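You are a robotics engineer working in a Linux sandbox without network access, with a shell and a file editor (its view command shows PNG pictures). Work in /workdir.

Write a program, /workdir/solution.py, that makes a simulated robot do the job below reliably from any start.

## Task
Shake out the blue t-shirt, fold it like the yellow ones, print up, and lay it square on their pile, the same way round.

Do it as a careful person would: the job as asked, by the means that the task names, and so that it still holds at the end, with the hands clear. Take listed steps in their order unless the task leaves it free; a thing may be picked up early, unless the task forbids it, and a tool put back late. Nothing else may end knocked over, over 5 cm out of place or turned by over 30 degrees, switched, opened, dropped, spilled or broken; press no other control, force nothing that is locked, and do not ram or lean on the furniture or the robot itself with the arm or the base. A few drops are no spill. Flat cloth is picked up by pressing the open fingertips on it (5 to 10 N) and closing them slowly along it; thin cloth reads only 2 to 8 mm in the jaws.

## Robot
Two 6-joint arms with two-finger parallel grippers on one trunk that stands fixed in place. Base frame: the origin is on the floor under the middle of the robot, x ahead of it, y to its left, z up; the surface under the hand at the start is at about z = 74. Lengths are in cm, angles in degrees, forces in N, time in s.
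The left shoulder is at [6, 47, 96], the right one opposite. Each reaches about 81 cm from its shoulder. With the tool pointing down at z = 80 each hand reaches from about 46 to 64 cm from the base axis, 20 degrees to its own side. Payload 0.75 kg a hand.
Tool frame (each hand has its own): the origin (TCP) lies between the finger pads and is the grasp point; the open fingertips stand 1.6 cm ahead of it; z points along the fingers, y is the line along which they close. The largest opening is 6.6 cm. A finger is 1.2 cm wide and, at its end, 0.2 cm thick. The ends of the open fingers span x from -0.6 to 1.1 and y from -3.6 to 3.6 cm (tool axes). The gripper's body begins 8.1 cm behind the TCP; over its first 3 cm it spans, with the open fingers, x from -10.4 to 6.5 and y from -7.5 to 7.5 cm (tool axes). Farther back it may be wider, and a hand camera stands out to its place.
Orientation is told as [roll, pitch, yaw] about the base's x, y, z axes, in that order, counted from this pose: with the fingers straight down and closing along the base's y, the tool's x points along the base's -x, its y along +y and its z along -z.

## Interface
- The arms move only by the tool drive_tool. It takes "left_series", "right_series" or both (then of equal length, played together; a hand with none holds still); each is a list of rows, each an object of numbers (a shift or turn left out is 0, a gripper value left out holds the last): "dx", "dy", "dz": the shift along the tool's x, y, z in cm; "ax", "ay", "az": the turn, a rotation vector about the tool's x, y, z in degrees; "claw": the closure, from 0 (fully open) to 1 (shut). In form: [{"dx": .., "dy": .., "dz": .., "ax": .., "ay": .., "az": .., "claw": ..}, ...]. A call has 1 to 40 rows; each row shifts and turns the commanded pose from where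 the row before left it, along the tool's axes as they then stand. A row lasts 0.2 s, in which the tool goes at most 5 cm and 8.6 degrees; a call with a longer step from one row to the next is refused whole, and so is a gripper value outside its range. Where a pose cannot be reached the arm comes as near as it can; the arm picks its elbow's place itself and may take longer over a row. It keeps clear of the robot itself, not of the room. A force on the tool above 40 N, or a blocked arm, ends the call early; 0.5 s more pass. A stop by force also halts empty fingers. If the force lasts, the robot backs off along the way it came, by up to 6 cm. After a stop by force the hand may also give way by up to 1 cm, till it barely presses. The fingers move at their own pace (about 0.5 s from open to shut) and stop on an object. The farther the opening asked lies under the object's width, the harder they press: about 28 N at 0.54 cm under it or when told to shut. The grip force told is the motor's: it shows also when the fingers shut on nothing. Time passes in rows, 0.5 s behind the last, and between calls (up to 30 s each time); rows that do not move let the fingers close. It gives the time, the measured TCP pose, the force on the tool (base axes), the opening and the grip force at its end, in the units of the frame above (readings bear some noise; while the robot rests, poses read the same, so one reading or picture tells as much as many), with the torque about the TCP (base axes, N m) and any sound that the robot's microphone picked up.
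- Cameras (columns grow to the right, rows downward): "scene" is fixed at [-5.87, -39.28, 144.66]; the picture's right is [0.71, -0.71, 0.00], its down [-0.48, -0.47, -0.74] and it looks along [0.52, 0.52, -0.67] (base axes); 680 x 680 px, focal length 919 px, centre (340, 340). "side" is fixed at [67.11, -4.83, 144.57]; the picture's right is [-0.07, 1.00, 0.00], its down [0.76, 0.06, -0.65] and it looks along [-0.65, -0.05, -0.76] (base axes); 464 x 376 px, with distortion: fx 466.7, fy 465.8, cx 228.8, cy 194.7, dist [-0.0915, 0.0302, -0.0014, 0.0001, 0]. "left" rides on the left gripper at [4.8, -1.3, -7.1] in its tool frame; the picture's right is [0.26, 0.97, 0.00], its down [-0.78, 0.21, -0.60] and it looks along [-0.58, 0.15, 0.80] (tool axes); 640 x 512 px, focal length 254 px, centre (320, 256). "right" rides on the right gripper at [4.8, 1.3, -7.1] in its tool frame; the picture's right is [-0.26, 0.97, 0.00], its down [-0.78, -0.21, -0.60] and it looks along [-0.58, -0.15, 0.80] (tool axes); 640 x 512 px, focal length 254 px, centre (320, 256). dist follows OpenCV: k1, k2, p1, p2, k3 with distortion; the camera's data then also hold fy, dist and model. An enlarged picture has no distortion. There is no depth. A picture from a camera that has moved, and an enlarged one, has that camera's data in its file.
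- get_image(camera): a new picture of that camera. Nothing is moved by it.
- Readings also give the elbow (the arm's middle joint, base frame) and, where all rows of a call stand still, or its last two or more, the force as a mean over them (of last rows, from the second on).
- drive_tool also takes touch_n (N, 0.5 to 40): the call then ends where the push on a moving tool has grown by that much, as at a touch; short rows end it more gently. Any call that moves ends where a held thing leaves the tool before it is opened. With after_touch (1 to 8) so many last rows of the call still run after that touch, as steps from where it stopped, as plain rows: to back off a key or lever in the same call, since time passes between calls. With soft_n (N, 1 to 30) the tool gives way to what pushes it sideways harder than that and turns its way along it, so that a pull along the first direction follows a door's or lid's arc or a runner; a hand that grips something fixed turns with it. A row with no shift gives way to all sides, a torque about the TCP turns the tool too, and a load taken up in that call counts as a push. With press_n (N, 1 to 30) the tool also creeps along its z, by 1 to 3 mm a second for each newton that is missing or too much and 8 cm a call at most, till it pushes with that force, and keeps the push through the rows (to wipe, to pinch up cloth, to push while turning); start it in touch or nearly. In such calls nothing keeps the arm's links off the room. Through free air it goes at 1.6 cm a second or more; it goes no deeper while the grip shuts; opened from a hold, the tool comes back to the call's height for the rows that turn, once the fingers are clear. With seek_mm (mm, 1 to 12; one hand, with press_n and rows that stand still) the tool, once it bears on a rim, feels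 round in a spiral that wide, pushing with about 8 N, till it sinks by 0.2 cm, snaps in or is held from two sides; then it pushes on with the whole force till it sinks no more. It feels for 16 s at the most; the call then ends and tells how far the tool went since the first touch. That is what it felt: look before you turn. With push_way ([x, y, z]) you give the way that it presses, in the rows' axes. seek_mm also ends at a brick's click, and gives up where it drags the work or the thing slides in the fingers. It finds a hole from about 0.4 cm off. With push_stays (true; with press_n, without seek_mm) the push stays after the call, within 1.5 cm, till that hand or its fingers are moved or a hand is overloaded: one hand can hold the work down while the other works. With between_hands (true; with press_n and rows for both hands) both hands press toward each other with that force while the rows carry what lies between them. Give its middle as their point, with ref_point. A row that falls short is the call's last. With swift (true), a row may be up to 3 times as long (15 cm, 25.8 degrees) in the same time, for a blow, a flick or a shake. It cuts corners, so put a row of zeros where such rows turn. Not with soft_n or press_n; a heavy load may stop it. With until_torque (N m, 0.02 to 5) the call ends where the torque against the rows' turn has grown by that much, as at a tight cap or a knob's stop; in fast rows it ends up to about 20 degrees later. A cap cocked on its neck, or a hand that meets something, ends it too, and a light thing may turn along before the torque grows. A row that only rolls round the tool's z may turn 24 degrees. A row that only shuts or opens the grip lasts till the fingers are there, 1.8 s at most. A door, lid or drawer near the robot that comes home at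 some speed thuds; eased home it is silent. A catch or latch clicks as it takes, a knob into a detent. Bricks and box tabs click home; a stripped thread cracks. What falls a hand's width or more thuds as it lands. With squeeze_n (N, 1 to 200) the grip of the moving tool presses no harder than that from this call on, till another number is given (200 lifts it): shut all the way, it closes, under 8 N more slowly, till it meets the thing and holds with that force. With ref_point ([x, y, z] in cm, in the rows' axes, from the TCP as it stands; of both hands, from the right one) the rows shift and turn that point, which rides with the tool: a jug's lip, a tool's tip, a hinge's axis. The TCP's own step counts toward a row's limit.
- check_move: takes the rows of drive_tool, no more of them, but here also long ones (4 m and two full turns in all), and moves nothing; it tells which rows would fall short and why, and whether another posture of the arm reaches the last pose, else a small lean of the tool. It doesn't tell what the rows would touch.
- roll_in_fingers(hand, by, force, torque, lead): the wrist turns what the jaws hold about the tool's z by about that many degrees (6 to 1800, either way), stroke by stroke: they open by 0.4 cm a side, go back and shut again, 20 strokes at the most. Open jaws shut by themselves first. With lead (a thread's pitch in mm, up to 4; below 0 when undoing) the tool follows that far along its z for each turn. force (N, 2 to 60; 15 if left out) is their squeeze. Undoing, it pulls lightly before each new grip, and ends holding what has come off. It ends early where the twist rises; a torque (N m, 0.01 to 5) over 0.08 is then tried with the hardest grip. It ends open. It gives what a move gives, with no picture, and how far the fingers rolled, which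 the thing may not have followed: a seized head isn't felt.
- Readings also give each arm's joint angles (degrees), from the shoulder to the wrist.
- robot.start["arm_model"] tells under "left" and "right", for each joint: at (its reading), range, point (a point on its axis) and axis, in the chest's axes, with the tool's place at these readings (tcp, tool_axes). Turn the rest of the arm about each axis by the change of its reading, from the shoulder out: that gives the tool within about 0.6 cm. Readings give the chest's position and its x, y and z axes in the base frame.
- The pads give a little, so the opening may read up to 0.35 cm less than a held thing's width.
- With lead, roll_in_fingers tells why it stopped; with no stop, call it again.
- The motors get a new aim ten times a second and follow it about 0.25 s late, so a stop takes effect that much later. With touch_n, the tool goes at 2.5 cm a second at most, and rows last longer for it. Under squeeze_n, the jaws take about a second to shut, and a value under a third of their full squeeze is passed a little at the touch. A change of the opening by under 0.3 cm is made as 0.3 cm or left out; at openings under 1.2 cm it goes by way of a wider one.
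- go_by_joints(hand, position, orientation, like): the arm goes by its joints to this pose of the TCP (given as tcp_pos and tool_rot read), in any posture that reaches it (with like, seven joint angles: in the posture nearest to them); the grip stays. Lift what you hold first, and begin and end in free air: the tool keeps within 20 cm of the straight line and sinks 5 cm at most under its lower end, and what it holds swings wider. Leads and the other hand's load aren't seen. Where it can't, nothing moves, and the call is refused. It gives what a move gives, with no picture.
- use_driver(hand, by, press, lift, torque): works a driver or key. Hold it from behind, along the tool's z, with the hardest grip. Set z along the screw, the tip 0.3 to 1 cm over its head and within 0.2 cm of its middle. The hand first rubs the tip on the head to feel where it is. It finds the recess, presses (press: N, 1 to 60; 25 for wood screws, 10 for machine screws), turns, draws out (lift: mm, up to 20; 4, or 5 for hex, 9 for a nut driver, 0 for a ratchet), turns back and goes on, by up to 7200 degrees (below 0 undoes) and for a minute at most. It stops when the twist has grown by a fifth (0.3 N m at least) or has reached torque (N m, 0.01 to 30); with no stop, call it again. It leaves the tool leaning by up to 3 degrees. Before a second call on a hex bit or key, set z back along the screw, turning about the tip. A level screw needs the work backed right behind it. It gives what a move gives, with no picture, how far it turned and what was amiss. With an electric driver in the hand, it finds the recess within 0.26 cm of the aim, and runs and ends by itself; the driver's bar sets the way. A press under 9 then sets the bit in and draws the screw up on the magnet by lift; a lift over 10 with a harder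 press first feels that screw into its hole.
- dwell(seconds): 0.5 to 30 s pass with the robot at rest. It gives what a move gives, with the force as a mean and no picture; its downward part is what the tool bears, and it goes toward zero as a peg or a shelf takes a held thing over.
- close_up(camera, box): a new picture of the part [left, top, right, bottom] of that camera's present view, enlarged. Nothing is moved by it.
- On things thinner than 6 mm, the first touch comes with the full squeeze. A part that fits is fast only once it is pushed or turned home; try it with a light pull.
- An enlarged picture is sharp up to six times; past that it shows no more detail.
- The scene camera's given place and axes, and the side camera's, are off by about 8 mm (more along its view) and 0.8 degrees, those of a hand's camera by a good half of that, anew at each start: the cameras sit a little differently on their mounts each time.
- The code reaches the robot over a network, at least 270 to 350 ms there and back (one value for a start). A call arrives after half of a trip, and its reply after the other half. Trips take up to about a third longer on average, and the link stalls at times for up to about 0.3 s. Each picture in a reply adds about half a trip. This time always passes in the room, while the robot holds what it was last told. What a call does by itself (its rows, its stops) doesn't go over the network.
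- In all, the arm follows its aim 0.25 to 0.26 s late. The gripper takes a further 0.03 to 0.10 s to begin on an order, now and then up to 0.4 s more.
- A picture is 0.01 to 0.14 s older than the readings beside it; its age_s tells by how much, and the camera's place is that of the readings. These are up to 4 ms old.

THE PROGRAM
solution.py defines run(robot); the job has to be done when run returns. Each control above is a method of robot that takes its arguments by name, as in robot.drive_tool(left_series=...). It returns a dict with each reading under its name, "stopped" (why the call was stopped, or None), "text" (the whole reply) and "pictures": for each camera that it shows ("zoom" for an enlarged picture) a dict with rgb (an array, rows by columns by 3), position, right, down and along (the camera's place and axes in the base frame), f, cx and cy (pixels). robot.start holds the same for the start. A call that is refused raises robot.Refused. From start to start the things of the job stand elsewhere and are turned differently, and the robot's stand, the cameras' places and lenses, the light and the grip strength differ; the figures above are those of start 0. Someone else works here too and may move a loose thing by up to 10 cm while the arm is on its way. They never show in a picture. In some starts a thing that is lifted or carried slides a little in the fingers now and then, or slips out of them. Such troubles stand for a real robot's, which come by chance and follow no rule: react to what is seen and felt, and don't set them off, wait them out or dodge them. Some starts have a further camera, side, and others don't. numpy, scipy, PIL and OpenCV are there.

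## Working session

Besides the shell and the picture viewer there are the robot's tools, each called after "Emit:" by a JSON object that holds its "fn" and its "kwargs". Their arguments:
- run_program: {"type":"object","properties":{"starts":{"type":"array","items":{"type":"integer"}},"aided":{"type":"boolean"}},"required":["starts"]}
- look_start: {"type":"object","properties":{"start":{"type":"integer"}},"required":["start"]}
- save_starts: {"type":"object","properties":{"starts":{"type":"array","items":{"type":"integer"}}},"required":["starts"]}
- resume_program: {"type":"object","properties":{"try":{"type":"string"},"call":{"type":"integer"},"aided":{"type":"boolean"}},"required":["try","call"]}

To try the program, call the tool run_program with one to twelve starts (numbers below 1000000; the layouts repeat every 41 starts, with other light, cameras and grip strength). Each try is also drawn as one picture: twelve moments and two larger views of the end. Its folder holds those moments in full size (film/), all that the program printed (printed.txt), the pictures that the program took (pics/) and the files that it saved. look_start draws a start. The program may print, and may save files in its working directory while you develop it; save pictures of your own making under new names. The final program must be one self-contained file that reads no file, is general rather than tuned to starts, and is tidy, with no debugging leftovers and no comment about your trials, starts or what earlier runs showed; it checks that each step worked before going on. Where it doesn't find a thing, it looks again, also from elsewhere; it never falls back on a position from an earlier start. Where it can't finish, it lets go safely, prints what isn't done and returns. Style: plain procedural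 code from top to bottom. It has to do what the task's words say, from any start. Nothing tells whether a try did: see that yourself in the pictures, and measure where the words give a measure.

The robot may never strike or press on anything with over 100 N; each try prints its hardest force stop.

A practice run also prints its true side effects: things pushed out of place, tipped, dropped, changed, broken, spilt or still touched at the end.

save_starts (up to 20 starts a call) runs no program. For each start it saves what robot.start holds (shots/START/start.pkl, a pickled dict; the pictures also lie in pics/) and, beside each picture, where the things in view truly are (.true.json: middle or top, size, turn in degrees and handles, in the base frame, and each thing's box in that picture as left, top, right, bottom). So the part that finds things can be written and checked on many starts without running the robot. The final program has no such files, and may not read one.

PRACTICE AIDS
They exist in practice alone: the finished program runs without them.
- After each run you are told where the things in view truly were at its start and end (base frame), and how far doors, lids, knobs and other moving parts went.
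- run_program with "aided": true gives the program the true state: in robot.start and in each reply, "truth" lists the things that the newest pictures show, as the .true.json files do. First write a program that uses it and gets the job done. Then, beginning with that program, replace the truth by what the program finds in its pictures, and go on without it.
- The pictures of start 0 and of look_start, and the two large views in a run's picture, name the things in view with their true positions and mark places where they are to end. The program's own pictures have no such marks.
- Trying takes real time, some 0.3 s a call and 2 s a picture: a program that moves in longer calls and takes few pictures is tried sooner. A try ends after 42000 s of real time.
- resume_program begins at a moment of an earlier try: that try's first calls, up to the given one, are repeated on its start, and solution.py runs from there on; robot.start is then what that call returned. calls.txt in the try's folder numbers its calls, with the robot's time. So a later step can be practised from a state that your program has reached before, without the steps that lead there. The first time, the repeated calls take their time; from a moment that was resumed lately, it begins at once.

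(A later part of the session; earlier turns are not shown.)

```bash
cd /workdir; ls; ls dev src; wc -l src/*
```

```text
__pycache__
dev
old
pics
runs
shots
solution.py
src
start0
v
dev:
ba.py
ba2.py
base.py
big.py
build.sh
e10.py
e2.py
e3.py
e4.py
e5.py
e6.py
e7.py
e8.py
e9.py
ed.py
lib.py
mock.py
ov.py
sheet.py
t1.py
t10.py
t11.py
t12.py
t13.py
t14.py
t15.py
t16.py
t17.py
t18.py
t19.py
t2.py
t20.py
t21.py
t22.py
t3.py
t4.py
t5.py
t6.py
t7.py
t8.py
t9.py
tracer.py
util.py

src:
a_head.py
b_arm.py
c_move.py
d_cal.py
e_see.py
f_grip.py
g_look.py
h_shake.py
i_fold.py
j_pile.py
k_main.py
   84 src/a_head.py
   81 src/b_arm.py
  133 src/c_move.py
   92 src/d_cal.py
  257 src/e_see.py
  139 src/f_grip.py
  163 src/g_look.py
  136 src/h_shake.py
   34 src/i_fold.py
   88 src/j_pile.py
   75 src/k_main.py
 1282 total
```

```bash
cd /workdir; cat src/a_head* src/b_arm* src/c_move*
```

```text
"""Shake out the blue t-shirt, fold it like the yellow ones and lay it on their pile."""
import re
from copy import copy
from types import SimpleNamespace

import cv2
import numpy as np
from scipy import ndimage
from scipy.spatial import cKDTree
from scipy.spatial.transform import Rotation

HANDS = ("left", "right")
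SIDE = {"left": 1, "right": -1}
OTHER = {"left": "right", "right": "left"}
TABLE = 74.0
UP = np.array([0.0, 0.0, 1.0])
TOOL_DOWN = np.diag([-1.0, 1.0, -1.0])
TIP = 1.6
JAW = 6.6
HELD = 0.08

S = SimpleNamespace()


class GiveUp(Exception):
    """The job cannot be carried on."""


class Mishap(Exception):
    """A step went wrong; the job goes on from what is seen."""


# ---------------------------------------------------------------- geometry

def norm(v):
    return float(np.linalg.norm(v))


def unit(v):
    return np.asarray(v, float) / max(norm(v), 1e-9)


def heading(degrees):
    return np.array([np.cos(np.radians(degrees)), np.sin(np.radians(degrees))])


def bearing(v):
    return float(np.degrees(np.arctan2(v[1], v[0])))


def wrap(degrees, period=360.0):
    return (degrees + period / 2) % period - period / 2


def left_of(v):
    return np.array([-v[1], v[0]])


def turned(v, degrees):
    return np.asarray(v) * heading(degrees)[0] + left_of(v) * heading(degrees)[1]


def above(xy, height):
    return np.array([xy[0], xy[1], TABLE + height])


def turn(vector):
    return Rotation.from_rotvec(vector, degrees=True).as_matrix()


def tilted(frame, way, degrees):
    """A tool frame whose fingers are swung from pointing down toward this level way."""
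    return turn(degrees * unit(np.cross([way[0], way[1], 0], UP))) @ frame


def turn_between(a, b):
    """Rotation vector, in a's axes, that turns frame a into frame b."""
    return Rotation.from_matrix(a.T @ b).as_rotvec(degrees=True)


def tool_axes(roll_pitch_yaw):
    return Rotation.from_euler("xyz", roll_pitch_yaw, degrees=True).as_matrix() @ TOOL_DOWN


# ---------------------------------------------------------------- arms

JOINTS = [0, 1, 3, 4, 5, 6]
ELBOW_SET = np.array([0, -11.3, 11.3, 0, 0, 0])
LIMITS = np.array([[-165, 165], [-98, 68.3], [28, 170], [-165, 165], [10, 119], [-166, 166]])


def read_arms(start):
    """Shoulder places and link lengths, from the arm model."""
    S.shoulder, S.links = {}, {}
    for hand in HANDS:
        model = start["arm_model"][hand]
        chain = np.array([model["point"][1], model["point"][3], model["point"][5], model["tcp"]])
        S.shoulder[hand] = chain[0] + start["chest position"]
        S.links[hand] = np.linalg.norm(np.diff(chain, axis=0), axis=1)


def joint_axes(hand, q):
    """Each joint's axis and a point on it, then the TCP and the tool's axes."""
    sign = -SIDE[hand]
    axes = np.array([[0, 0, sign], [0, 1, 0], [0, 1, 0], [0, 0, sign], [0, 1, 0], [0, 0, sign]], float)
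    upper, fore, tool = S.links[hand]
    place, frame, ways, points = S.shoulder[hand], np.eye(3), [], []
    for axis, angle, length in zip(axes, q - ELBOW_SET, (0, upper, fore, 0, 0, tool)):
        ways.append(frame @ axis)
        points.append(place)
        frame = frame @ turn(axis * angle)
        place = place + length * frame[:, 2]
    return np.array(ways), np.array(points), place, frame


def forward(hand, q):
    return joint_axes(hand, q)[2:]


def inverse(hand, place, frame):
    """Joint angles for a tool pose, elbow up; a wrist out of reach gives a straight arm."""
    upper, fore, tool = S.links[hand]
    wrist = place - tool * frame[:, 2] - S.shoulder[hand]
    swing = np.arctan2(wrist[1], wrist[0])
    bend = np.arccos(np.clip((wrist @ wrist - upper ** 2 - fore ** 2) / (2 * upper * fore), -1, 1))
    rise = (np.arctan2(wrist[2], np.hypot(wrist[0], wrist[1]))
            + np.arctan2(fore * np.sin(bend), upper + fore * np.cos(bend)))
    hinge = np.array([-np.sin(swing), np.cos(swing), 0])
    along = np.cos(rise - bend) * np.array([np.cos(swing), np.sin(swing), 0]) + np.sin(rise - bend) * UP
    pitch_axis = unit(np.cross(along, frame[:, 2]))
    twist = np.arctan2(np.cross(hinge, pitch_axis) @ along, hinge @ pitch_axis)
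    pitch = np.arccos(np.clip(along @ frame[:, 2], -1, 1))
    roll = np.arctan2(np.cross(pitch_axis, frame[:, 1]) @ frame[:, 2], pitch_axis @ frame[:, 1])
    sign = -SIDE[hand]
    return np.degrees([sign * swing, np.pi / 2 - rise, bend, sign * twist, pitch, sign * roll]) + ELBOW_SET


def motor_angles(hand, place, frame):
    return inverse(hand, place + S.nudge[hand], frame) - S.offset[hand][:6]


def reaches(hand, place, frame):
    q = motor_angles(hand, place, frame)
    return bool(np.all(q > LIMITS[:, 0]) and np.all(q < LIMITS[:, 1]))


def leaning(hand, place, frame, least=0.0):
    """The frame, leaned away from the shoulder by as little as it takes to reach the place."""
    for lean in np.arange(least, 100.0, 1.5):
        leaned = tilted(frame, place - S.shoulder[hand], lean)
        if reaches(hand, place, leaned):
            return leaned
    return None


def read_joints(hand, reading=None):
    """Joint angles that give exactly the pose that was read."""
    reading = reading or S.reading
    return inverse(hand, np.array(reading[hand + "_tcp_pos"]), tool_axes(reading[hand + "_tool_rot"]))


def true_pose(hand):
    return forward(hand, read_joints(hand) + S.offset[hand][:6])


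# ---------------------------------------------------------------- moving

def pose(place=None, frame=None, gap=None):
    """What a hand is to reach: TCP, tool axes and opening. What is left out stays."""
    return place, frame, gap


def rows_for(legs):
    """Cut legs into steps of one row each. A leg holds a pose for one or both hands, and may
    give the least number of rows ("rows") and the longest step ("step")."""
    now, steps = dict(S.goal), []
    for leg in legs:
        ends = {hand: tuple(old if new is None else new for old, new in zip(now[hand], leg.get(hand, pose())))
                for hand in HANDS}
        step, count = leg.get("step", 4.6), leg.get("rows", 1)
        turns = {hand: turn_between(now[hand][1], ends[hand][1]) for hand in HANDS}
        joints = {hand: [inverse(hand, *end[hand][:2]) for end in (now, ends)] for hand in HANDS}
        rolls = {hand: abs(joints[hand][1][5] - joints[hand][0][5]) for hand in HANDS}
        for hand in HANDS:
            angle = max(norm(turns[hand]), 0.8 * rolls[hand] * (rolls[hand] > 100))
            count = max(count, int(np.ceil(max(norm(ends[hand][0] - now[hand][0]) / step, angle / (1.7 * max(step, 4.6))))))
        for share in np.arange(1, count + 1) / count:
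            steps.append({})
            for hand in HANDS:
                place = now[hand][0] + share * (ends[hand][0] - now[hand][0])
                frame = now[hand][1] @ turn(share * turns[hand])
                if max(norm(turns[hand]), rolls[hand]) > 100:
                    first, last = joints[hand]
                    frame = forward(hand, first + share * (last - first))[1]
                if not reaches(hand, place, frame):
                    frame = leaning(hand, place, frame)
                    if frame is None:
                        raise Mishap("the %s hand cannot reach %s" % (hand, place.round()))
                steps[-1][hand] = (place, frame, now[hand][2] + share * (ends[hand][2] - now[hand][2]))
        now = dict(steps[-1])
    return steps


def motor_rows(steps, limit):
    """The rows that drive_tool takes, each with its goal, the command that it leads to and the steps done by then."""
    aim, rows = dict(S.aim), []
    for number, step in enumerate(steps):
        ends = {hand: forward(hand, motor_angles(hand, *step[hand][:2])) for hand in HANDS}
        parts = int(np.ceil(max(max(norm(ends[hand][0] - aim[hand][0]) / 4.98,
                                    norm(turn_between(aim[hand][1], ends[hand][1])) / 8.58, 1e-6)
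                                for hand in HANDS) / limit))
        for left in range(parts, 0, -1):
            row = {}
            for hand in HANDS:
                place, frame = aim[hand]
                shift, twist = (ends[hand][0] - place) / left, turn_between(frame, ends[hand][1]) / left
                values = [*(frame.T @ shift), *twist, np.clip(1 - step[hand][2] / JAW, 0, 1)]
                row[hand] = dict(zip(("dx", "dy", "dz", "ax", "ay", "az", "claw"), np.round(values, 5).tolist()))
                aim[hand] = (place + shift, frame @ turn(twist))
            rows.append(SimpleNamespace(values=row, goal=step, aim=dict(aim), done=number + (left == 1)))
    return rows


def move(*legs, swift=False):
    """Play the legs. Raises Mishap if an arm is stopped or a hand loses the cloth."""
    hands = [hand for hand in HANDS if any(hand in leg for leg in legs)]
    steps = rows_for(legs)
    for _ in range(8):
        rows = motor_rows(steps, 3 if swift else 1)[:40]
        series = {hand + "_series": [row.values[hand] for row in rows] for hand in hands}
        S.reading = S.robot.drive_tool(**series, swift=swift)
        stop = S.reading["stopped"] or ""
        stop_row = re.search(r"row (\d+).*left the tool", stop)
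        last = rows[int(stop_row.group(1)) - 1] if stop_row else rows[-1]
        astray = not stop and any(norm(true_pose(hand)[0] - last.goal[hand][0]) > 6.0 for hand in hands)
        for hand in hands:
            S.goal[hand], S.aim[hand] = last.goal[hand], last.aim[hand]
            S.adrift[hand] |= bool(stop or astray or "out of reach" in S.reading["text"])
            if stop or astray:
                S.goal[hand], S.aim[hand] = (*true_pose(hand), last.goal[hand][2]), forward(hand, read_joints(hand))
        trace("move", len(rows), reading=True)
        if any(width(hand) < HELD for hand in S.holding):
            raise Mishap("the cloth slipped out")
        if astray or stop and not stop_row:
            raise Mishap(stop or "an arm fell short")
        steps = steps[max(last.done - bool(stop), 0):]
        if not steps:
            return
    raise Mishap("the arms keep stopping")


def anchor(hand):
    """Go to the present goal by joints, so that the command is known exactly again."""
    S.nudge[hand], S.adrift[hand] = np.zeros(3), False
    goal = rows_for([{hand: pose()}])[-1][hand]
    aim = forward(hand, motor_angles(hand, *goal[:2]))
    angles = Rotation.from_matrix(aim[1] @ TOOL_DOWN).as_euler("xyz", degrees=True)
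    S.reading = S.robot.go_by_joints(hand=hand, position=aim[0].tolist(), orientation=angles.tolist(),
                                     like=list(S.reading[hand + "_joint angles"]))
    S.goal[hand], S.aim[hand] = goal, aim
    trace("anchor", hand, reading=True)


def trim(hands):
    """Add to the command what the soft joints have left the hands short of, sideways."""
    for hand in hands:
        short = (S.goal[hand][0] - true_pose(hand)[0]) * [1, 1, 0]
        S.nudge[hand] = np.clip(S.nudge[hand] + 0.8 * short, -1.2, 1.2)


def width(hand):
    return S.reading[hand + "_grip_width"]


def snap(hand):
    view = as_view(hand, S.robot.get_image(camera=hand)["pictures"][hand], S.reading)
    trace("snap", hand, view=view)
    return view


def wake(robot):
    S.robot, S.reading = robot, robot.start
    read_arms(robot.start)
    S.offset = {hand: np.zeros(len(OFFSET_SPREAD)) for hand in HANDS}
    S.goal = {hand: (*true_pose(hand), JAW) for hand in HANDS}
    S.aim = {hand: S.goal[hand][:2] for hand in HANDS}
    S.nudge = {hand: np.zeros(3) for hand in HANDS}
    S.adrift = {hand: True for hand in HANDS}
    S.holding, S.released, S.print_up = {}, [], False
    S.pile, S.load, S.trail = None, 0.0, []


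def upright(hand, place, yaw, lean=0.0):
    """An open hand at this place, as nearly upright as it can be; yaw is told for the left hand."""
    place = np.array(place, float)
    return pose(place, leaning(hand, place, tool_axes([0, 0, yaw * SIDE[hand]]), lean), JAW)
```

```bash
cd /workdir; cat src/d_cal* src/e_see*
```

```text
# ---------------------------------------------------------------- cameras

OFFSET_SPREAD = np.array([1.2, 0.5, 0.5, 2.5, 2.0, 2.5, 0.4, 0.4, 0.4, 0.35, 0.35, 0.35])


def as_view(hand, picture, reading):
    """A hand's picture with its camera's place in the tool's axes and the joint angles."""
    place, frame = np.array(reading[hand + "_tcp_pos"]), tool_axes(reading[hand + "_tool_rot"])
    u, _, v = np.linalg.svd(np.array([picture["right"], picture["down"], picture["along"]]).T)
    return SimpleNamespace(hand=hand, rgb=picture["rgb"], q=read_joints(hand, reading), f=picture["f"],
                           centre=np.array([picture["cx"], picture["cy"]]) - 0.5,
                           mount=frame.T @ (picture["position"] - place), mount_axes=frame.T @ u @ v)


def camera_pose(view, offset=None):
    offset = S.offset[view.hand] if offset is None else offset
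    place, frame = forward(view.hand, view.q + offset[:6])
    return place + frame @ (view.mount + offset[9:]), frame @ turn(offset[6:9]) @ view.mount_axes


def find_fingers(views):
    """Pixels that stay dark in all of a hand's views are its own open fingers."""
    brightest = np.max([cv2.blur(v.rgb.astype(np.float32), (3, 3)).max(2) for v in views], axis=0)
    dark = cv2.morphologyEx((brightest < 0.62 * np.median(brightest[:150])).astype(np.uint8),
                            cv2.MORPH_OPEN, np.ones((3, 3)))
    labels = ndimage.label(dark)[0]
    rim = np.r_[labels[-1], labels[250:, 0], labels[250:, -1]]
    return cv2.dilate(np.isin(labels, rim[rim > 0]).astype(np.uint8), np.ones((9, 9))) > 0


def match_views(views):
    """Pairs of rays to the same feature: the views' numbers and the rays in the cameras' axes."""
    sift, found = cv2.SIFT_create(contrastThreshold=0.015), []
    for view in views:
        gray = cv2.cvtColor(np.ascontiguousarray(view.rgb), cv2.COLOR_RGB2GRAY)
        keys, marks = sift.detectAndCompute(gray, (~S.fingers[view.hand]).astype(np.uint8))
        pixels = np.array([key.pt for key in keys]) - 0.25
        found.append(((pixels - view.centre) / view.f, np.sqrt(marks / marks.sum(1)[:, None])))
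    pairs = []
    for i, (spots_i, marks_i) in enumerate(found):
        for j, (spots_j, marks_j) in enumerate(found[:i]):
            unlike = 2 - 2 * marks_i @ marks_j.T
            best, second = np.partition(unlike, 1, axis=1)[:, :2].T
            partner = unlike.argmin(1)
            sure = (best < 0.55 * second) & (unlike.argmin(0)[partner] == np.arange(len(partner)))
            a, b = spots_i[sure], spots_j[partner[sure]]
            if len(a) < 12:
                continue
            agree = cv2.findEssentialMat(a, b, np.eye(3), cv2.RANSAC, 0.999, 1.0 / views[i].f)[1]
            if agree is not None and agree.sum() >= 10:
                pairs += [(i, j, *unit([*p, 1]), *unit([*r, 1])) for p, r, ok in zip(a, b, agree) if ok]
    pairs = np.array(pairs).reshape(-1, 8)
    return pairs[:, 0].astype(int), pairs[:, 1].astype(int), pairs[:, 2:5], pairs[:, 5:]


def calibrate(views):
    """Fit the joints' zero errors and the cameras' mounts, so that matched rays meet, and
    those that meet near the table's top meet on it. Returns whether the fit is good."""
    S.fingers = {hand: find_fingers([v for v in views if v.hand == hand]) for hand in HANDS}
    first, second, rays_a, rays_b = match_views(views)

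    def misses(x):
        offsets = dict(zip(HANDS, x.reshape(2, -1) * OFFSET_SPREAD))
        places, frames = map(np.array, zip(*[camera_pose(v, offsets[v.hand]) for v in views]))
        a = np.einsum("nij,nj->ni", frames[first], rays_a)
        b = np.einsum("nij,nj->ni", frames[second], rays_b)
        span = places[first] - places[second]
        across_a, across_b = np.cross(span, a), np.cross(span, b)
        skew = (across_a * b).sum(1) / np.sqrt((across_a ** 2 + across_b ** 2).sum(1) + 1e-9)
        crossing = np.cross(a, b)
        sine = np.linalg.norm(crossing, axis=1) + 1e-9
        depth = -(across_b * crossing).sum(1) / sine ** 2
        return skew * views[0].f, places[first] + depth[:, None] * a, sine

    x = np.zeros(2 * len(OFFSET_SPREAD))
    for tolerance in (12.0, 12.0, 4.0, 4.0, 1.5, 1.5, 0.6, 0.6, 0.6, 0.6):
        skew, points, sine = misses(x)
        on_table = ((sine > 0.2) & (np.abs(points[:, 2] - TABLE) < 1.0) & (tolerance < 1)
                    & (np.abs(points[:, 0] - 60) < 35) & (np.abs(points[:, 1]) < 50))
        errors = []
        for nudge in np.vstack([0 * x, 1e-3 * np.eye(len(x))]):
            skew, points, _ = misses(x + nudge)
            errors.append(np.r_[skew, 1.5 * (points[on_table, 2] - TABLE)])
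        error, slope = errors[0], (np.array(errors[1:]) - errors[0]).T / 1e-3
        weighed = slope.T / (1 + (error / tolerance) ** 2) / 0.6 ** 2
        x -= np.linalg.solve(weighed @ slope + np.eye(len(x)), weighed @ error + x)
    S.offset = dict(zip(HANDS, x.reshape(2, -1) * OFFSET_SPREAD))
    fits = np.abs(misses(x)[0]) < 0.7
    trace("calibration", len(first), fits.mean(), on_table.sum(), np.median(points[on_table, 2]), S.offset)
    return fits.sum() > 300 and fits.mean() > 0.6


# ---------------------------------------------------------------- seeing

SCALE = 5
ORIGIN = np.array([8.0, -70.0])
GRID = ORIGIN + np.stack(np.mgrid[:85 * SCALE, :135 * SCALE], axis=-1) / SCALE
UNSEEN, BLUE, YELLOW, RED, GREEN, WOOD = range(6)
BODY_WIDTH, SHIRT_LENGTH, PRINT_PLACE = 32.0, 43.5, 25.4


def disc(radius):
    size = 2 * int(round(radius * SCALE)) + 1
    return cv2.getStructuringElement(cv2.MORPH_ELLIPSE, (size, size))


def grown(mask, by):
    return cv2.morphologyEx(mask.astype(np.uint8), cv2.MORPH_DILATE if by > 0 else cv2.MORPH_ERODE, disc(abs(by))) > 0


def area(mask):
    return mask.sum() / SCALE ** 2


def largest(mask):
    labels, count = ndimage.label(mask)
    return labels == 1 + np.bincount(labels.ravel())[1:].argmax() if count else mask


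def value_at(chart, points):
    return ndimage.map_coordinates(chart.astype(np.float32), np.moveaxis((points - ORIGIN) * SCALE, -1, 0), order=1)


def colours(view):
    """Each pixel's colour class. Grey and dark pixels may be the robot itself, and tell nothing."""
    r, g, b = np.moveaxis(cv2.GaussianBlur(view.rgb.astype(np.float32) + 1, (0, 0), 0.7), 2, 0)
    cold, fresh = (b - r) / (b + r), (g - r) / (g + r)
    blue = cv2.morphologyEx(((cold > 0.1) & (b - r > 12)).astype(np.uint8), cv2.MORPH_OPEN, np.ones((2, 2)))
    blue = (cv2.dilate(blue, np.ones((3, 3))) > 0) & (cold > -0.1)
    warm = (cold < -0.42) & (r > 60) | (cold < -0.2) & (r > 140)
    hue = fresh - 0.48 * cold
    hue -= np.median(hue[warm & (np.abs(hue) < 0.05)]) if (warm & (np.abs(hue) < 0.05)).any() else 0.0
    yellow = warm & np.where(r < 250, (hue > 0.06) & (cold < -0.3), (g > 185) & (b < 0.52 * g))
    green = (fresh > 0.04) & (cold < -0.08) & (g > 80)
    return np.select([S.fingers[view.hand], blue, green, warm & (hue < -0.085), yellow, warm],
                     [UNSEEN, BLUE, GREEN, RED, YELLOW, WOOD], UNSEEN).astype(np.uint8)


def from_above(view, picture, height):
    """A picture as it falls on the level plane at this height over the table."""
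    place, axes = camera_pose(view)
    rays = ((GRID - place[:2]) @ axes[:2] + (TABLE + height - place[2]) * axes[2]).astype(np.float32)
    pixels = (view.f * rays[..., :2] / np.maximum(rays[..., 2:], 1e-3) + view.centre).astype(np.float32)
    return cv2.remap(picture, np.clip(pixels, -9, 9999), None, cv2.INTER_NEAREST)


def classes_at(view, height):
    if not hasattr(view, "classes"):
        view.classes = colours(view)
    return from_above(view, view.classes, height)


def slant(view):
    """By how many degrees the view of each place is off the vertical."""
    place = camera_pose(view)[0]
    return np.degrees(np.arctan2(np.linalg.norm(GRID - place[:2], axis=2), place[2] - TABLE))


def hull_of(mask):
    corners = cv2.convexHull(cv2.findNonZero(mask.astype(np.uint8)))
    return cv2.fillConvexPoly(np.zeros(mask.shape, np.uint8), corners, 1) > 0


def blue_with_print(chart):
    """The blue cloth in one view, with the print that it carries."""
    cloth = grown(grown(chart == BLUE, -0.2), 0.2)
    labels = ndimage.label(grown(grown(chart == RED, -0.4), 0.6) | (chart == GREEN))[0]
    for label in np.unique(labels[grown(cloth, 0.6)]):
        rim = chart[grown(labels == label, 0.8) & (labels != label)]
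        if label and (rim == BLUE).sum() > max(0.25 * (rim != UNSEEN).sum(), (rim == YELLOW).sum()):
            cloth |= grown(labels == label, -0.2)
    return ndimage.binary_fill_holes(grown(grown(cloth, 0.6), -0.6))


def steepest(views, seen, leeway):
    """For each view, the places that it shows about as steeply as the best view does."""
    slants = np.where(seen, [slant(view) for view in views], 999.0)
    return slants < np.minimum(slants.min(0) + leeway, 70.0)


def find_shirt(views, height):
    """The blue shirt as the steepest views agree on it, or None."""
    charts = np.array([classes_at(view, height) for view in views])
    cloths = np.array([blue_with_print(chart) for chart in charts])
    counts = steepest(views, cloths | (charts != UNSEEN), 9.0)
    cloth = (counts & cloths).any(0) & ~(counts & ~cloths).any(0)
    cloth = ndimage.binary_fill_holes(largest(grown(grown(cloth, -0.4), 0.4)))
    ink = grown(grown(cloth & (counts & (charts == RED)).any(0), -0.4), 0.4)
    return shape_of(cloth, ink) if area(cloth) > 80 else None


def outline(mask):
    """The mask's border as points a quarter of a centimetre apart, anticlockwise."""
    border = max(cv2.findContours(mask.astype(np.uint8), cv2.RETR_EXTERNAL, cv2.CHAIN_APPROX_NONE)[0], key=len)
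    points = ndimage.gaussian_filter1d(ORIGIN + border[::-1, 0, ::-1] / SCALE, 1.0, axis=0, mode="wrap")
    if (points[:, 0] * np.roll(points[:, 1], -1) - points[:, 1] * np.roll(points[:, 0], -1)).sum() < 0:
        points = points[::-1]
    way = np.r_[0, np.cumsum(np.linalg.norm(np.diff(points, axis=0), axis=1))]
    return np.stack([np.interp(np.arange(0, way[-1], 0.25), way, column) for column in points.T], axis=1)


def shape_of(mask, ink):
    """A mask with its outline, the outline's normals and how much of a disc round each point is cloth."""
    points, kernel = outline(mask), disc(3.0).astype(np.float32)
    tangents = np.roll(points, -3, axis=0) - np.roll(points, 3, axis=0)
    normals = tangents[:, ::-1] * [1, -1] / (np.linalg.norm(tangents, axis=1, keepdims=True) + 1e-9)
    shares = value_at(cv2.filter2D(mask.astype(np.float32), -1, kernel / kernel.sum()), points)
    return SimpleNamespace(mask=mask, ink=ink, points=points, normals=normals, middle=GRID[mask].mean(0),
                           shares=ndimage.gaussian_filter1d(shares, 1.0, mode="wrap"))


def corner_at(shape, index):
    """A point of the outline with the way out of the cloth."""
    place, cloth = shape.points[index], GRID[shape.mask]
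    out = unit(place - cloth[np.linalg.norm(cloth - place, axis=1) < 3.0].mean(0))
    return SimpleNamespace(place=place, out=out, share=shape.shares[index], index=index)


def find_corners(shape):
    sharpest = shape.shares == ndimage.minimum_filter1d(shape.shares, 21, mode="wrap")
    return [corner_at(shape, index) for index in np.flatnonzero(sharpest & (shape.shares < 0.44))]


def straight_edge(shape, out, among):
    """The longest straight stretch of the outline that faces about this way, or None."""
    best = np.zeros(len(shape.points), bool)
    for angle in bearing(out) + np.arange(-25, 26):
        facing, depth = among & (shape.normals @ heading(angle) > 0.75), shape.points @ heading(angle)
        lines = facing & (np.abs(depth - depth[facing][::3, None]) < 0.4)
        if len(lines) and lines.sum(1).max() > best.sum():
            best = lines[lines.sum(1).argmax()]
    if best.sum() < 12:
        return None
    middle = shape.points[best].mean(0)
    normal = np.linalg.svd(shape.points[best] - middle, full_matrices=False)[2][1]
    return SimpleNamespace(middle=middle, out=normal * np.sign(normal @ out))


def find_hem(shape):
    """The end of the shirt that best fits the lower part of a flat body: its corners, left and right as
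    seen from above, and the area by which it misses that shape."""
    steps, fits = np.arange(-45, 45, 0.5), []
    for angle in range(0, 360, 2):
        up = heading(angle)
        places = shape.middle + steps[:, None, None] * up + steps[None, :, None] * left_of(up)
        cloth = value_at(shape.mask, places) / 4
        inside = cv2.boxFilter(cloth, -1, (64, 36), anchor=(32, 0), normalize=False, borderType=cv2.BORDER_CONSTANT)
        round_ = cv2.boxFilter(cloth, -1, (80, 44), anchor=(40, 8), normalize=False, borderType=cv2.BORDER_CONSTANT)
        misfit = 32 * 18 - 2 * inside + round_
        fits.append((float(misfit.min()), angle, *(places.reshape(-1, 2)[misfit.argmin()] - 0.25 * (up + left_of(up)))))
    misfit, angle, *middle = min(fits)
    up, corners = heading(angle), []
    for out in (left_of(up), -left_of(up)):
        near = np.linalg.norm(shape.points - middle - out * BODY_WIDTH / 2, axis=1) < 8.0
        corners.append(corner_at(shape, int((shape.points @ unit(out - up) - 6.0 * shape.shares + 99 * near).argmax())))
    trace("hem", misfit, angle, np.array(middle))
    return SimpleNamespace(corners=corners, misfit=misfit)


def lie_of(shirt):
    """How the shirt lies, if it is smooth and print up with its hem near the robot, else None: the hem's middle,
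    the ways to the collar and to the left, its length and the sides that are not yet folded."""
    lower = shirt.points[:, 0] < shirt.points[:, 0].min() + 23
    edges = {hand: straight_edge(shirt, heading(90 * SIDE[hand]), lower) for hand in HANDS}
    end = straight_edge(shirt, heading(180), lower)
    if not (all(edges.values()) and end and area(shirt.ink) > 50):
        return None
    ink = GRID[shirt.ink].mean(0)
    halves = {hand: (edge.middle - ink) @ edge.out for hand, edge in edges.items()}
    spread = [hand for hand in HANDS if abs(halves[hand] - BODY_WIDTH / 2) < 2.0]
    up = unit(-end.out - sum(SIDE[hand] * left_of(edges[hand].out) for hand in spread or HANDS))
    hem = ink + ((end.middle - ink) @ up) * up
    length = ((shirt.points - hem) @ up).max()
    folded = [hand for hand in HANDS if 5.0 < halves[hand] < 10.5
              and (SIDE[hand] * (shirt.points - hem) @ left_of(up)).max() < halves[hand] + 3.6]
    trace("lie", hem, bearing(up), "halves", np.array(list(halves.values())), "length", length, "ink", norm(ink - hem), spread, folded)
    if (len(spread + folded) < 2 or abs(norm(ink - hem) - PRINT_PLACE) > 2.5
            or abs(length - SHIRT_LENGTH) > (1.6 if len(spread) == 2 else 3.5)):
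        return None
    return SimpleNamespace(hem=hem, up=up, across=left_of(up), length=length, spread=spread)


def ends_of(shirt, point, way):
    """Where a line enters the shirt and where it leaves it."""
    points = point + np.arange(-50, 50, 0.2)[:, None] * way
    return points[value_at(shirt.mask, points) > 0.5][[0, -1]]


def has_moved(shirt, views):
    """Whether these views show bare table where the shirt was, or a shirt that was spread beyond its outline."""
    charts = np.array([np.where(slant(view) < 55, classes_at(view, 0.3), UNSEEN) for view in views])
    bare, covered = area((charts == WOOD) & grown(shirt.mask, -1.0)), area((charts == BLUE) & ~grown(shirt.mask, 1.5))
    trace("moved", bare, covered)
    return bare > 6 or covered > 10 and lie_of(shirt) is not None


def yellow_at(views, height):
    """The yellow shirts' outline at this height and the print within it."""
    charts = np.array([classes_at(view, height) for view in views])
    counts = steepest(views, charts != UNSEEN, 18.0)
    yellow = largest(grown(grown((counts & (charts == YELLOW)).sum(0) > 0.6 * counts.sum(0), -0.4), 0.4))
    if area(yellow) < 150:
        return yellow, yellow & False
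    return hull_of(yellow), hull_of(yellow) & ((counts & (charts == RED)).sum(0) > 0.5 * counts.sum(0))


def box_of(mask, about):
    """The rectangle round a mask: its middle, its size and that of its axes which is nearest to `about`."""
    points = GRID[mask]

    def bounds(angle, rest):
        return np.percentile(points @ np.array([heading(angle), heading(angle + 90)]).T, [rest, 100 - rest], axis=0)

    angle = min(bearing(about) + np.arange(-45, 45, 0.5), key=lambda angle: np.diff(bounds(angle, 1.0), axis=0).prod())
    up, (low, high) = heading(angle), bounds(angle, 0.4)
    axes = np.array([up, left_of(up)])
    return SimpleNamespace(middle=(low + high) / 2 @ axes, up=up, length=high[0] - low[0] + 0.3,
                           width=high[1] - low[1] + 0.3)


def pile_height(views):
    """The height at which the views agree best on the yellow shirts' print, or None."""
    mask, ink = yellow_at(views, 4.0)
    if area(ink) < 10:
        return None
    heights, spread = np.arange(1.5, 9.0, 0.5), []
    for height in heights:
        charts = np.array([classes_at(view, height)[grown(ink, 3.0) & grown(mask, -2.0)] for view in views])
        spread.append(((charts == RED).sum(0) * (charts == YELLOW).sum(0)).sum())
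    return float(heights[np.argmin(spread)])


def find_pile(views, height):
    """The pile's middle, the way its collars point and its size, or None."""
    mask, ink = yellow_at(views, height - 0.8)
    if area(ink) < 10:
        return None
    pile = box_of(mask, GRID[mask].mean(0) - GRID[ink].mean(0))
    pile.height = height
    return pile


def find_clutter(views):
    """Where red things other than the shirts lie on the table."""
    charts = np.array([classes_at(view, 2.0) for view in views])
    shirts = grown(((charts == BLUE) | (charts == YELLOW)).sum(0) > 0.4 * (charts != UNSEEN).sum(0), 2.0)
    red = ((charts == RED).sum(0) >= 2) & ((charts == RED).sum(0) > (charts == WOOD).sum(0))
    red &= ~ndimage.binary_fill_holes(shirts) & (GRID[..., 0] > 24) & (GRID[..., 1] > -56) & (GRID[..., 1] < 0)
    return grown(grown(grown(red, 1.6), -2.0), 1.2)
```

```bash
cd /workdir; cat src/f_grip* src/g_look*
```

```text
# ---------------------------------------------------------------- gripping

BODY = np.array([[x, y * side, z] for side in (-1, 1) for x, y, z in
                 [(3.5, 7.5, -8.1), (-3.5, 7.5, -8.1), (6.5, 3.0, -6.0), (-10.4, 3.0, -8.1), (0.0, 6.5, -4.0),
                  (0.0, 3.5, -4.0), (-7.0, 3.0, -8.1), (4.0, 4.0, -22.0), (-4.0, 4.0, -22.0)]])
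STAND_FRONT, STAND_TOP = 18.0, 84.0
PRESS = 0.5


def outside(box, points):
    """How far points lie outside a rectangle."""
    offsets = np.abs((np.asarray(points) - box.middle) @ np.array([box.up, left_of(box.up)]).T)
    return (offsets - [box.length / 2, box.width / 2]).max(-1)


def corners_of(box):
    return np.array([box.middle + (a * box.length * box.up + b * box.width * left_of(box.up)) / 2
                     for a in (-1, 1) for b in (-1, 1)])


def floor_at(spot):
    """The height at which fingertips come to bear on cloth at this spot."""
    return S.pile.height + 0.8 if outside(S.pile, spot) < 0 else 0.0


def body_clear(place, frame):
    """Whether the gripper's body keeps off the table, the pile and the robot's own stand."""
    points = place + BODY @ frame.T
    floor = TABLE + np.where(outside(S.pile, points[:, :2]) < 1.5, S.pile.height + S.load + 0.8, 1.5)
    return bool(np.all(points[:, 2] > np.where(points[:, 0] < STAND_FRONT + 1.0, STAND_TOP + 1.5, floor)))


def fingers_clear(place, frame, gap):
    points = place + np.array([[x, side * (gap / 2 + out), z] for side in (-1, 1) for x in (-0.6, 1.1)
                               for out, z in ((0.3, TIP), (1.2, -1.5))]) @ frame.T
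    return bool(np.all((outside(S.pile, points[:, :2]) > 0.8) | (points[:, 2] > TABLE + S.pile.height)))


def grips_on(hand, spot, way, slack, gap, swing=0.0, to=()):
    """The grips on this spot that close about along `way` with both fingertips level, and that
    leave the wrist free to turn by `swing` on its way `to` further places."""
    outward, grips = [bearing(np.subtract(place, S.shoulder[hand][:2])) for place in (spot, *to)], []
    for off in range(-slack, slack + 1, 10):
        for yaw in (bearing(way) + off - 90, bearing(way) + off + 90):
            roll = wrap(yaw - outward[0])
            strain = max([abs(roll)] + [abs(roll + swing + outward[0] - later) for later in outward[1:]])
            for lean in range(-42, 43, 3) if strain < 146 else ():
                frame = tool_axes([0, lean, yaw])
                place = above(spot, floor_at(spot)) - TIP * frame[:, 2]
                if (body_clear(place, frame) and fingers_clear(place, frame, gap) and reaches(hand, place, frame)
                        and reaches(hand, place + 6 * UP, frame)):
                    grips.append(SimpleNamespace(spot=spot, way=turned(way, off), yaw=yaw, frame=frame, gap=gap,
                                                 cost=abs(lean) + 0.6 * abs(off) + 0.1 * strain))
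    return grips


def plan_grips(wishes, slack, gap, swing=0.0, to=None):
    """The easiest grips for both hands that keep them apart, or None. Each hand's wishes are
    spots with a way to close along, the best first."""
    options = [next(filter(None, (grips_on(hand, spot, way, slack, gap, swing, to[hand] if to else ())
                                  for spot, way in wishes[hand])), None) for hand in HANDS]
    if None in options:
        return None
    between = np.r_[options[0][0].spot - options[1][0].spot, 0]
    bulges = [[(-side * (BODY - [0, 0, TIP]) @ grip.frame.T @ unit(between)).max() for grip in grips]
              for side, grips in zip((1, -1), options)]
    costs = np.add.outer(*[[grip.cost for grip in grips] for grips in options])
    costs[np.add.outer(*bulges) > norm(between) - 3.5] = np.inf
    best = np.unravel_index(costs.argmin(), costs.shape)
    return {hand: grips[index] for hand, grips, index in zip(HANDS, options, best)} if costs[best] < np.inf else None


def tips_at(hand, place, frame, gap=None, strict=True):
    """The pose that has the middle between the fingertips at this place, leaning if it must."""
    for lean in sorted(np.arange(-30, 100.0, 1.5), key=abs):
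        leaned = tilted(frame, place - S.shoulder[hand], lean)
        if reaches(hand, place - TIP * leaned[:, 2], leaned):
            return pose(place - TIP * leaned[:, 2], leaned, gap)
    if strict:
        raise Mishap("the %s hand cannot reach %s" % (hand, place.round()))
    return None


def holding_at(places, swing=0.0, trail=(0.0, 0.0), **more):
    """A leg that takes the held spots to these places, the hands turned by `swing` since the grip.
    Hands that are near each other keep their lean; their fingers trail by the vector `trail`, in degrees."""
    leg, near = {}, norm(np.subtract(places["left"], places["right"])) < 25
    for hand, grip in S.holding.items():
        frame = turn(swing * UP) @ (grip.frame if near else tool_axes([0, 0, grip.yaw]))
        for rise in np.arange(0, 4.1, 0.5):
            leg[hand] = tips_at(hand, places[hand] + rise * UP, tilted(frame, trail, norm(trail)), strict=rise == 4)
            if leg[hand] and body_clear(*leg[hand][:2]):
                break
    return leg | more


def pinch(shirt, grips, edge=False):
    """Press the open fingertips on the cloth and close them slowly. At an edge, the inner finger
    keeps its place while the outer one closes along the table."""
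    middle = np.mean([grip.spot for grip in grips.values()], axis=0)

    def leg(height, shut=0.0, apart=0.0, **more):
        poses = {}
        for hand, grip in grips.items():
            spot = grip.spot - edge * shut * grip.gap / 2 * grip.way
            spot = spot + max(0.0, apart - norm(grip.spot - middle)) * unit(grip.spot - middle)
            poses[hand] = tips_at(hand, above(spot, floor_at(grip.spot) + height), grip.frame, grip.gap * (1 - shut))
        return poses | more

    trace("pinch", [(g.spot.round(1), round(g.yaw), round(np.degrees(np.arccos(min(1, -g.frame[2, 2]))))) for g in grips.values()])
    move(leg(18.0, apart=15.0), leg(10.0))
    if len(grips) == 2 and has_moved(shirt, [snap(hand) for hand in grips]):
        raise Mishap("the shirt has been moved")
    move(leg(3.5))
    trim(grips)
    move(leg(0.7), leg(-PRESS), leg(-PRESS))
    move(leg(0.1 - PRESS, 1.0, rows=4 if edge else 6), leg(0.3 - PRESS, 1.0))
    S.holding = {hand: grip for hand, grip in grips.items() if width(hand) > HELD}
    if len(S.holding) < len(grips):
        raise Mishap("the pinch missed")


def let_go(way=(0.0, 0.0)):
    """Open the hands that are shut, draw them off the cloth along this way and lift them clear."""
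    hands, S.holding = [hand for hand in HANDS if S.goal[hand][2] < JAW], {}
    if not hands:
        return
    way, places = np.r_[way, 0], {hand: S.goal[hand][0] for hand in HANDS}
    between = (places["left"] - places["right"]) * [1, 1, 0]
    apart = unit(between) * (norm(between) < 25)
    S.released = [places[hand][:2] for hand in hands]
    move({hand: pose(places[hand] + 0.4 * UP + 0.4 * way, None, 3.0) for hand in hands} | {"rows": 2},
         {hand: pose(places[hand] + 1.5 * UP + 1.2 * way) for hand in hands} | {"rows": 2},
         {hand: pose(places[hand] + 5 * UP + 2.0 * way + 0.5 * SIDE[hand] * apart) for hand in hands},
         {hand: pose(np.r_[(places[hand] + 6 * SIDE[hand] * apart)[:2], max(places[hand][2] + 5, 97.0)], None, JAW)
          for hand in hands})
    S.nudge = {hand: np.zeros(3) for hand in HANDS}


# ---------------------------------------------------------------- looking

SURVEY = [(33, 25, 117, -20), (40, 35, 118, -90), (45, 22, 110, -150), (50, 22, 108, -70), (50, 18, 95, 0),
          (36, 19, 106, 25)]
LOAD = 3.0
LOOKS = [{"left": (33, 12, 116), "right": (33, -18, 116)}, {"left": (56, 13, 112), "right": (56, -16, 112)}]


def aside(hand):
    """A leg that takes this hand out of the other one's way."""
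    return {hand: upright(hand, (34, 32 * SIDE[hand], 108), 60)}


def look_round(rise=0.0):
    views = []
    for x, y, z, yaw in SURVEY:
        move({hand: upright(hand, (x, y * SIDE[hand], z + rise), yaw) for hand in HANDS})
        views += [snap(hand) for hand in HANDS]
    return views


def look_down():
    views = []
    for places in sorted(LOOKS, key=lambda places: norm(places["left"] - S.goal["left"][0])):
        move({hand: upright(hand, places[hand], 60, 20) for hand in HANDS})
        views += [snap(hand) for hand in HANDS]
    return views


def look_at_pile():
    """Two views by the left hand from straight over the pile, turned against each other."""
    views, outward = [], bearing(S.pile.middle - S.shoulder["left"][:2])
    for yaw in (outward + 135, outward + 75):
        frame = tool_axes([0, 16, yaw])
        camera = above(S.pile.middle, S.pile.height + 37)
        move({"left": tips_at("left", camera - frame @ [4.8, -1.3, -7.1 - TIP], frame, JAW)} | aside("right"))
        views.append(snap("left"))
    return views


def survey():
    """Calibrate on views from all sides, and find the pile and whatever else is in the way."""
    for rise in (0.0, 4.0, -3.0):
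        views = look_round(rise) + look_down()
        agreed = calibrate(views)
        S.goal = {hand: (*forward(hand, inverse(hand, *S.aim[hand]) + S.offset[hand][:6]), JAW) for hand in HANDS}
        height = agreed and pile_height(views)
        S.pile = height and find_pile(views, height)
        if S.pile:
            clutter = find_clutter(views)
            S.right_bound = GRID[clutter][:, 1].max() if clutter.any() else -50.0
            trace("pile", S.pile.middle, bearing(S.pile.up), S.pile.height, S.pile.length, S.pile.width, S.right_bound)
            return
    raise GiveUp("the pile of yellow shirts is not to be seen")


def share_on_pile(shirt):
    return area(shirt.mask & (outside(S.pile, GRID) < 0)) / area(shirt.mask)


def see_shirt():
    for look in (look_down, look_round):
        views = look()
        shirt = find_shirt(views, 0.3)
        if shirt and share_on_pile(shirt) > 0.5:
            shirt = find_shirt(views, S.pile.height + 1.0)
        if shirt:
            S.load = LOAD * (share_on_pile(shirt) > 0.05)
            trace("seen", area(shirt.mask), area(shirt.ink), shirt=shirt, views=views)
            return shirt
    raise Mishap("the blue shirt is not to be seen")


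def see_pile():
    """Bring the pile's place up to date by the shirt on top of it. Returns whether that was seen."""
    for look in (look_at_pile, look_down):
        views = look()
        blue = S.load and find_shirt(views, S.pile.height + 1.0)
        for top in (blue and box_of(blue.mask, S.pile.up), find_pile(views, S.pile.height)):
            if top and max(abs(top.length - S.pile.length), abs(top.width - S.pile.width)) < 4.0:
                S.pile.middle, S.pile.up = top.middle, top.up
                trace("pile", top.middle, bearing(top.up), top.length, top.width)
                return True
    return False


# ---------------------------------------------------------------- sliding the pile

PUSH_SKEW, PUSH_TURN, PILE_RADIUS = 35, 2.6, 11.5


def left_bound():
    return corners_of(S.pile)[:, 1].min()


def push_toward(middle, up):
    """The push on one of the pile's sides that brings it nearest to this place: the way into that
    side, the shift and its angle to that way, and the turn."""
    shift, angle = middle - S.pile.middle, wrap(bearing(up) - bearing(S.pile.up))
    inward = left_of(S.pile.up) * (1 if shift @ left_of(turned(S.pile.up, angle / 2)) > 0 else -1)
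    wanted = wrap(bearing(shift) - angle / 2 - bearing(inward))
    skew = np.clip(wanted, -PUSH_SKEW, PUSH_SKEW)
    shift = turned(shift, skew - wanted) * heading(skew - wanted)[0]
    most = PUSH_TURN * norm(shift) + 5
    return SimpleNamespace(inward=inward, shift=shift, skew=skew, angle=np.clip(angle, -most, most))


def push_pile(middle, up):
    """Slide the pile sideways and turn it, with the left hand's open fingertips low on its side."""
    pile, push = S.pile, push_toward(middle, up)
    along = (-pile.width / 2 * np.tan(np.radians(push.skew))
             - PILE_RADIUS ** 2 * np.radians(push.angle) / max(norm(push.shift), 1.0))
    contact = np.clip(along, 5.0 - pile.length / 2, pile.length / 2 - 5.0) * left_of(push.inward)
    stops = [(0.0, 4.2, 20.0), (0.0, 3.8, pile.height + S.load + 3), (0.0, 3.4, 0.8), (0.0, 1.7, 0.8), (0.0, 0.2, 0.8)]
    stops += [(share, -0.3, 0.8) for share in (0.25, 0.5, 0.75, 1.0)] + [(1.0, 3.2, 1.2), (1.0, 4.0, 20.0)]

    def path(frame):
        poses = []
        for share, back, height in stops:
            place = (pile.middle + share * turned(push.shift, (share - 1) * push.angle / 2)
                     + turned(contact - (pile.width / 2 + back) * push.inward, share * push.angle))
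            now = turn(UP * share * push.angle) @ frame
            poses.append((above(place, height) - TIP * now[:, 2], now))
        return poses

    paths = (path(tilted(tool_axes([0, 0, bearing(push.inward) + flip]), push.inward, lean))
             for lean in (20, 14, 8, 0, -8, -16) for flip in (0, 180))
    poses = next((poses for poses in paths if all(reaches("left", *stop) for stop in poses[1:-1])
                  and all(body_clear(*stop) for stop in poses[1:5])), None)
    trace("push", push.shift, push.angle, push.skew, along, bearing(push.inward), poses and poses[2][1][:, 2])
    if poses is None:
        raise Mishap("the pile's side is out of reach")
    legs = [{"left": pose(*stop, JAW)} for stop in poses]
    move(legs[0] | aside("right"), legs[1])
    trim(["left"])
    move(*[leg | {"step": 1.5} for leg in legs[2:-1]], legs[-1])
    pile.middle, pile.up, S.nudge["left"] = pile.middle + push.shift, turned(pile.up, push.angle), np.zeros(3)
    see_pile()


def slide_pile(middle, up):
    """Push the pile to this place for a while, noting where it came from."""
    S.trail.append(copy(S.pile))
    push_pile(middle, up)


def put_pile_back():
    """Slide the pile back the way that it came, by as few pushes as will do. Returns whether it is back."""
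    def miss(goal, push):
        angle = wrap(bearing(goal.up) - bearing(S.pile.up)) - (push.angle if push else 0)
        return max(norm(goal.middle - S.pile.middle - (push.shift if push else 0)), abs(angle) / 5)

    for _ in range(len(S.trail) + 2):
        if not S.trail or miss(S.trail[0], None) < 2.3:
            return True
        index = next((index for index, goal in enumerate(S.trail) if miss(goal, push_toward(goal.middle, goal.up)) < 1.5),
                     len(S.trail) - 1)
        goal = S.trail[index]
        del S.trail[max(index, 1):]
        push_pile(goal.middle, goal.up)
    return miss(S.trail[0], None) < 4.5
```

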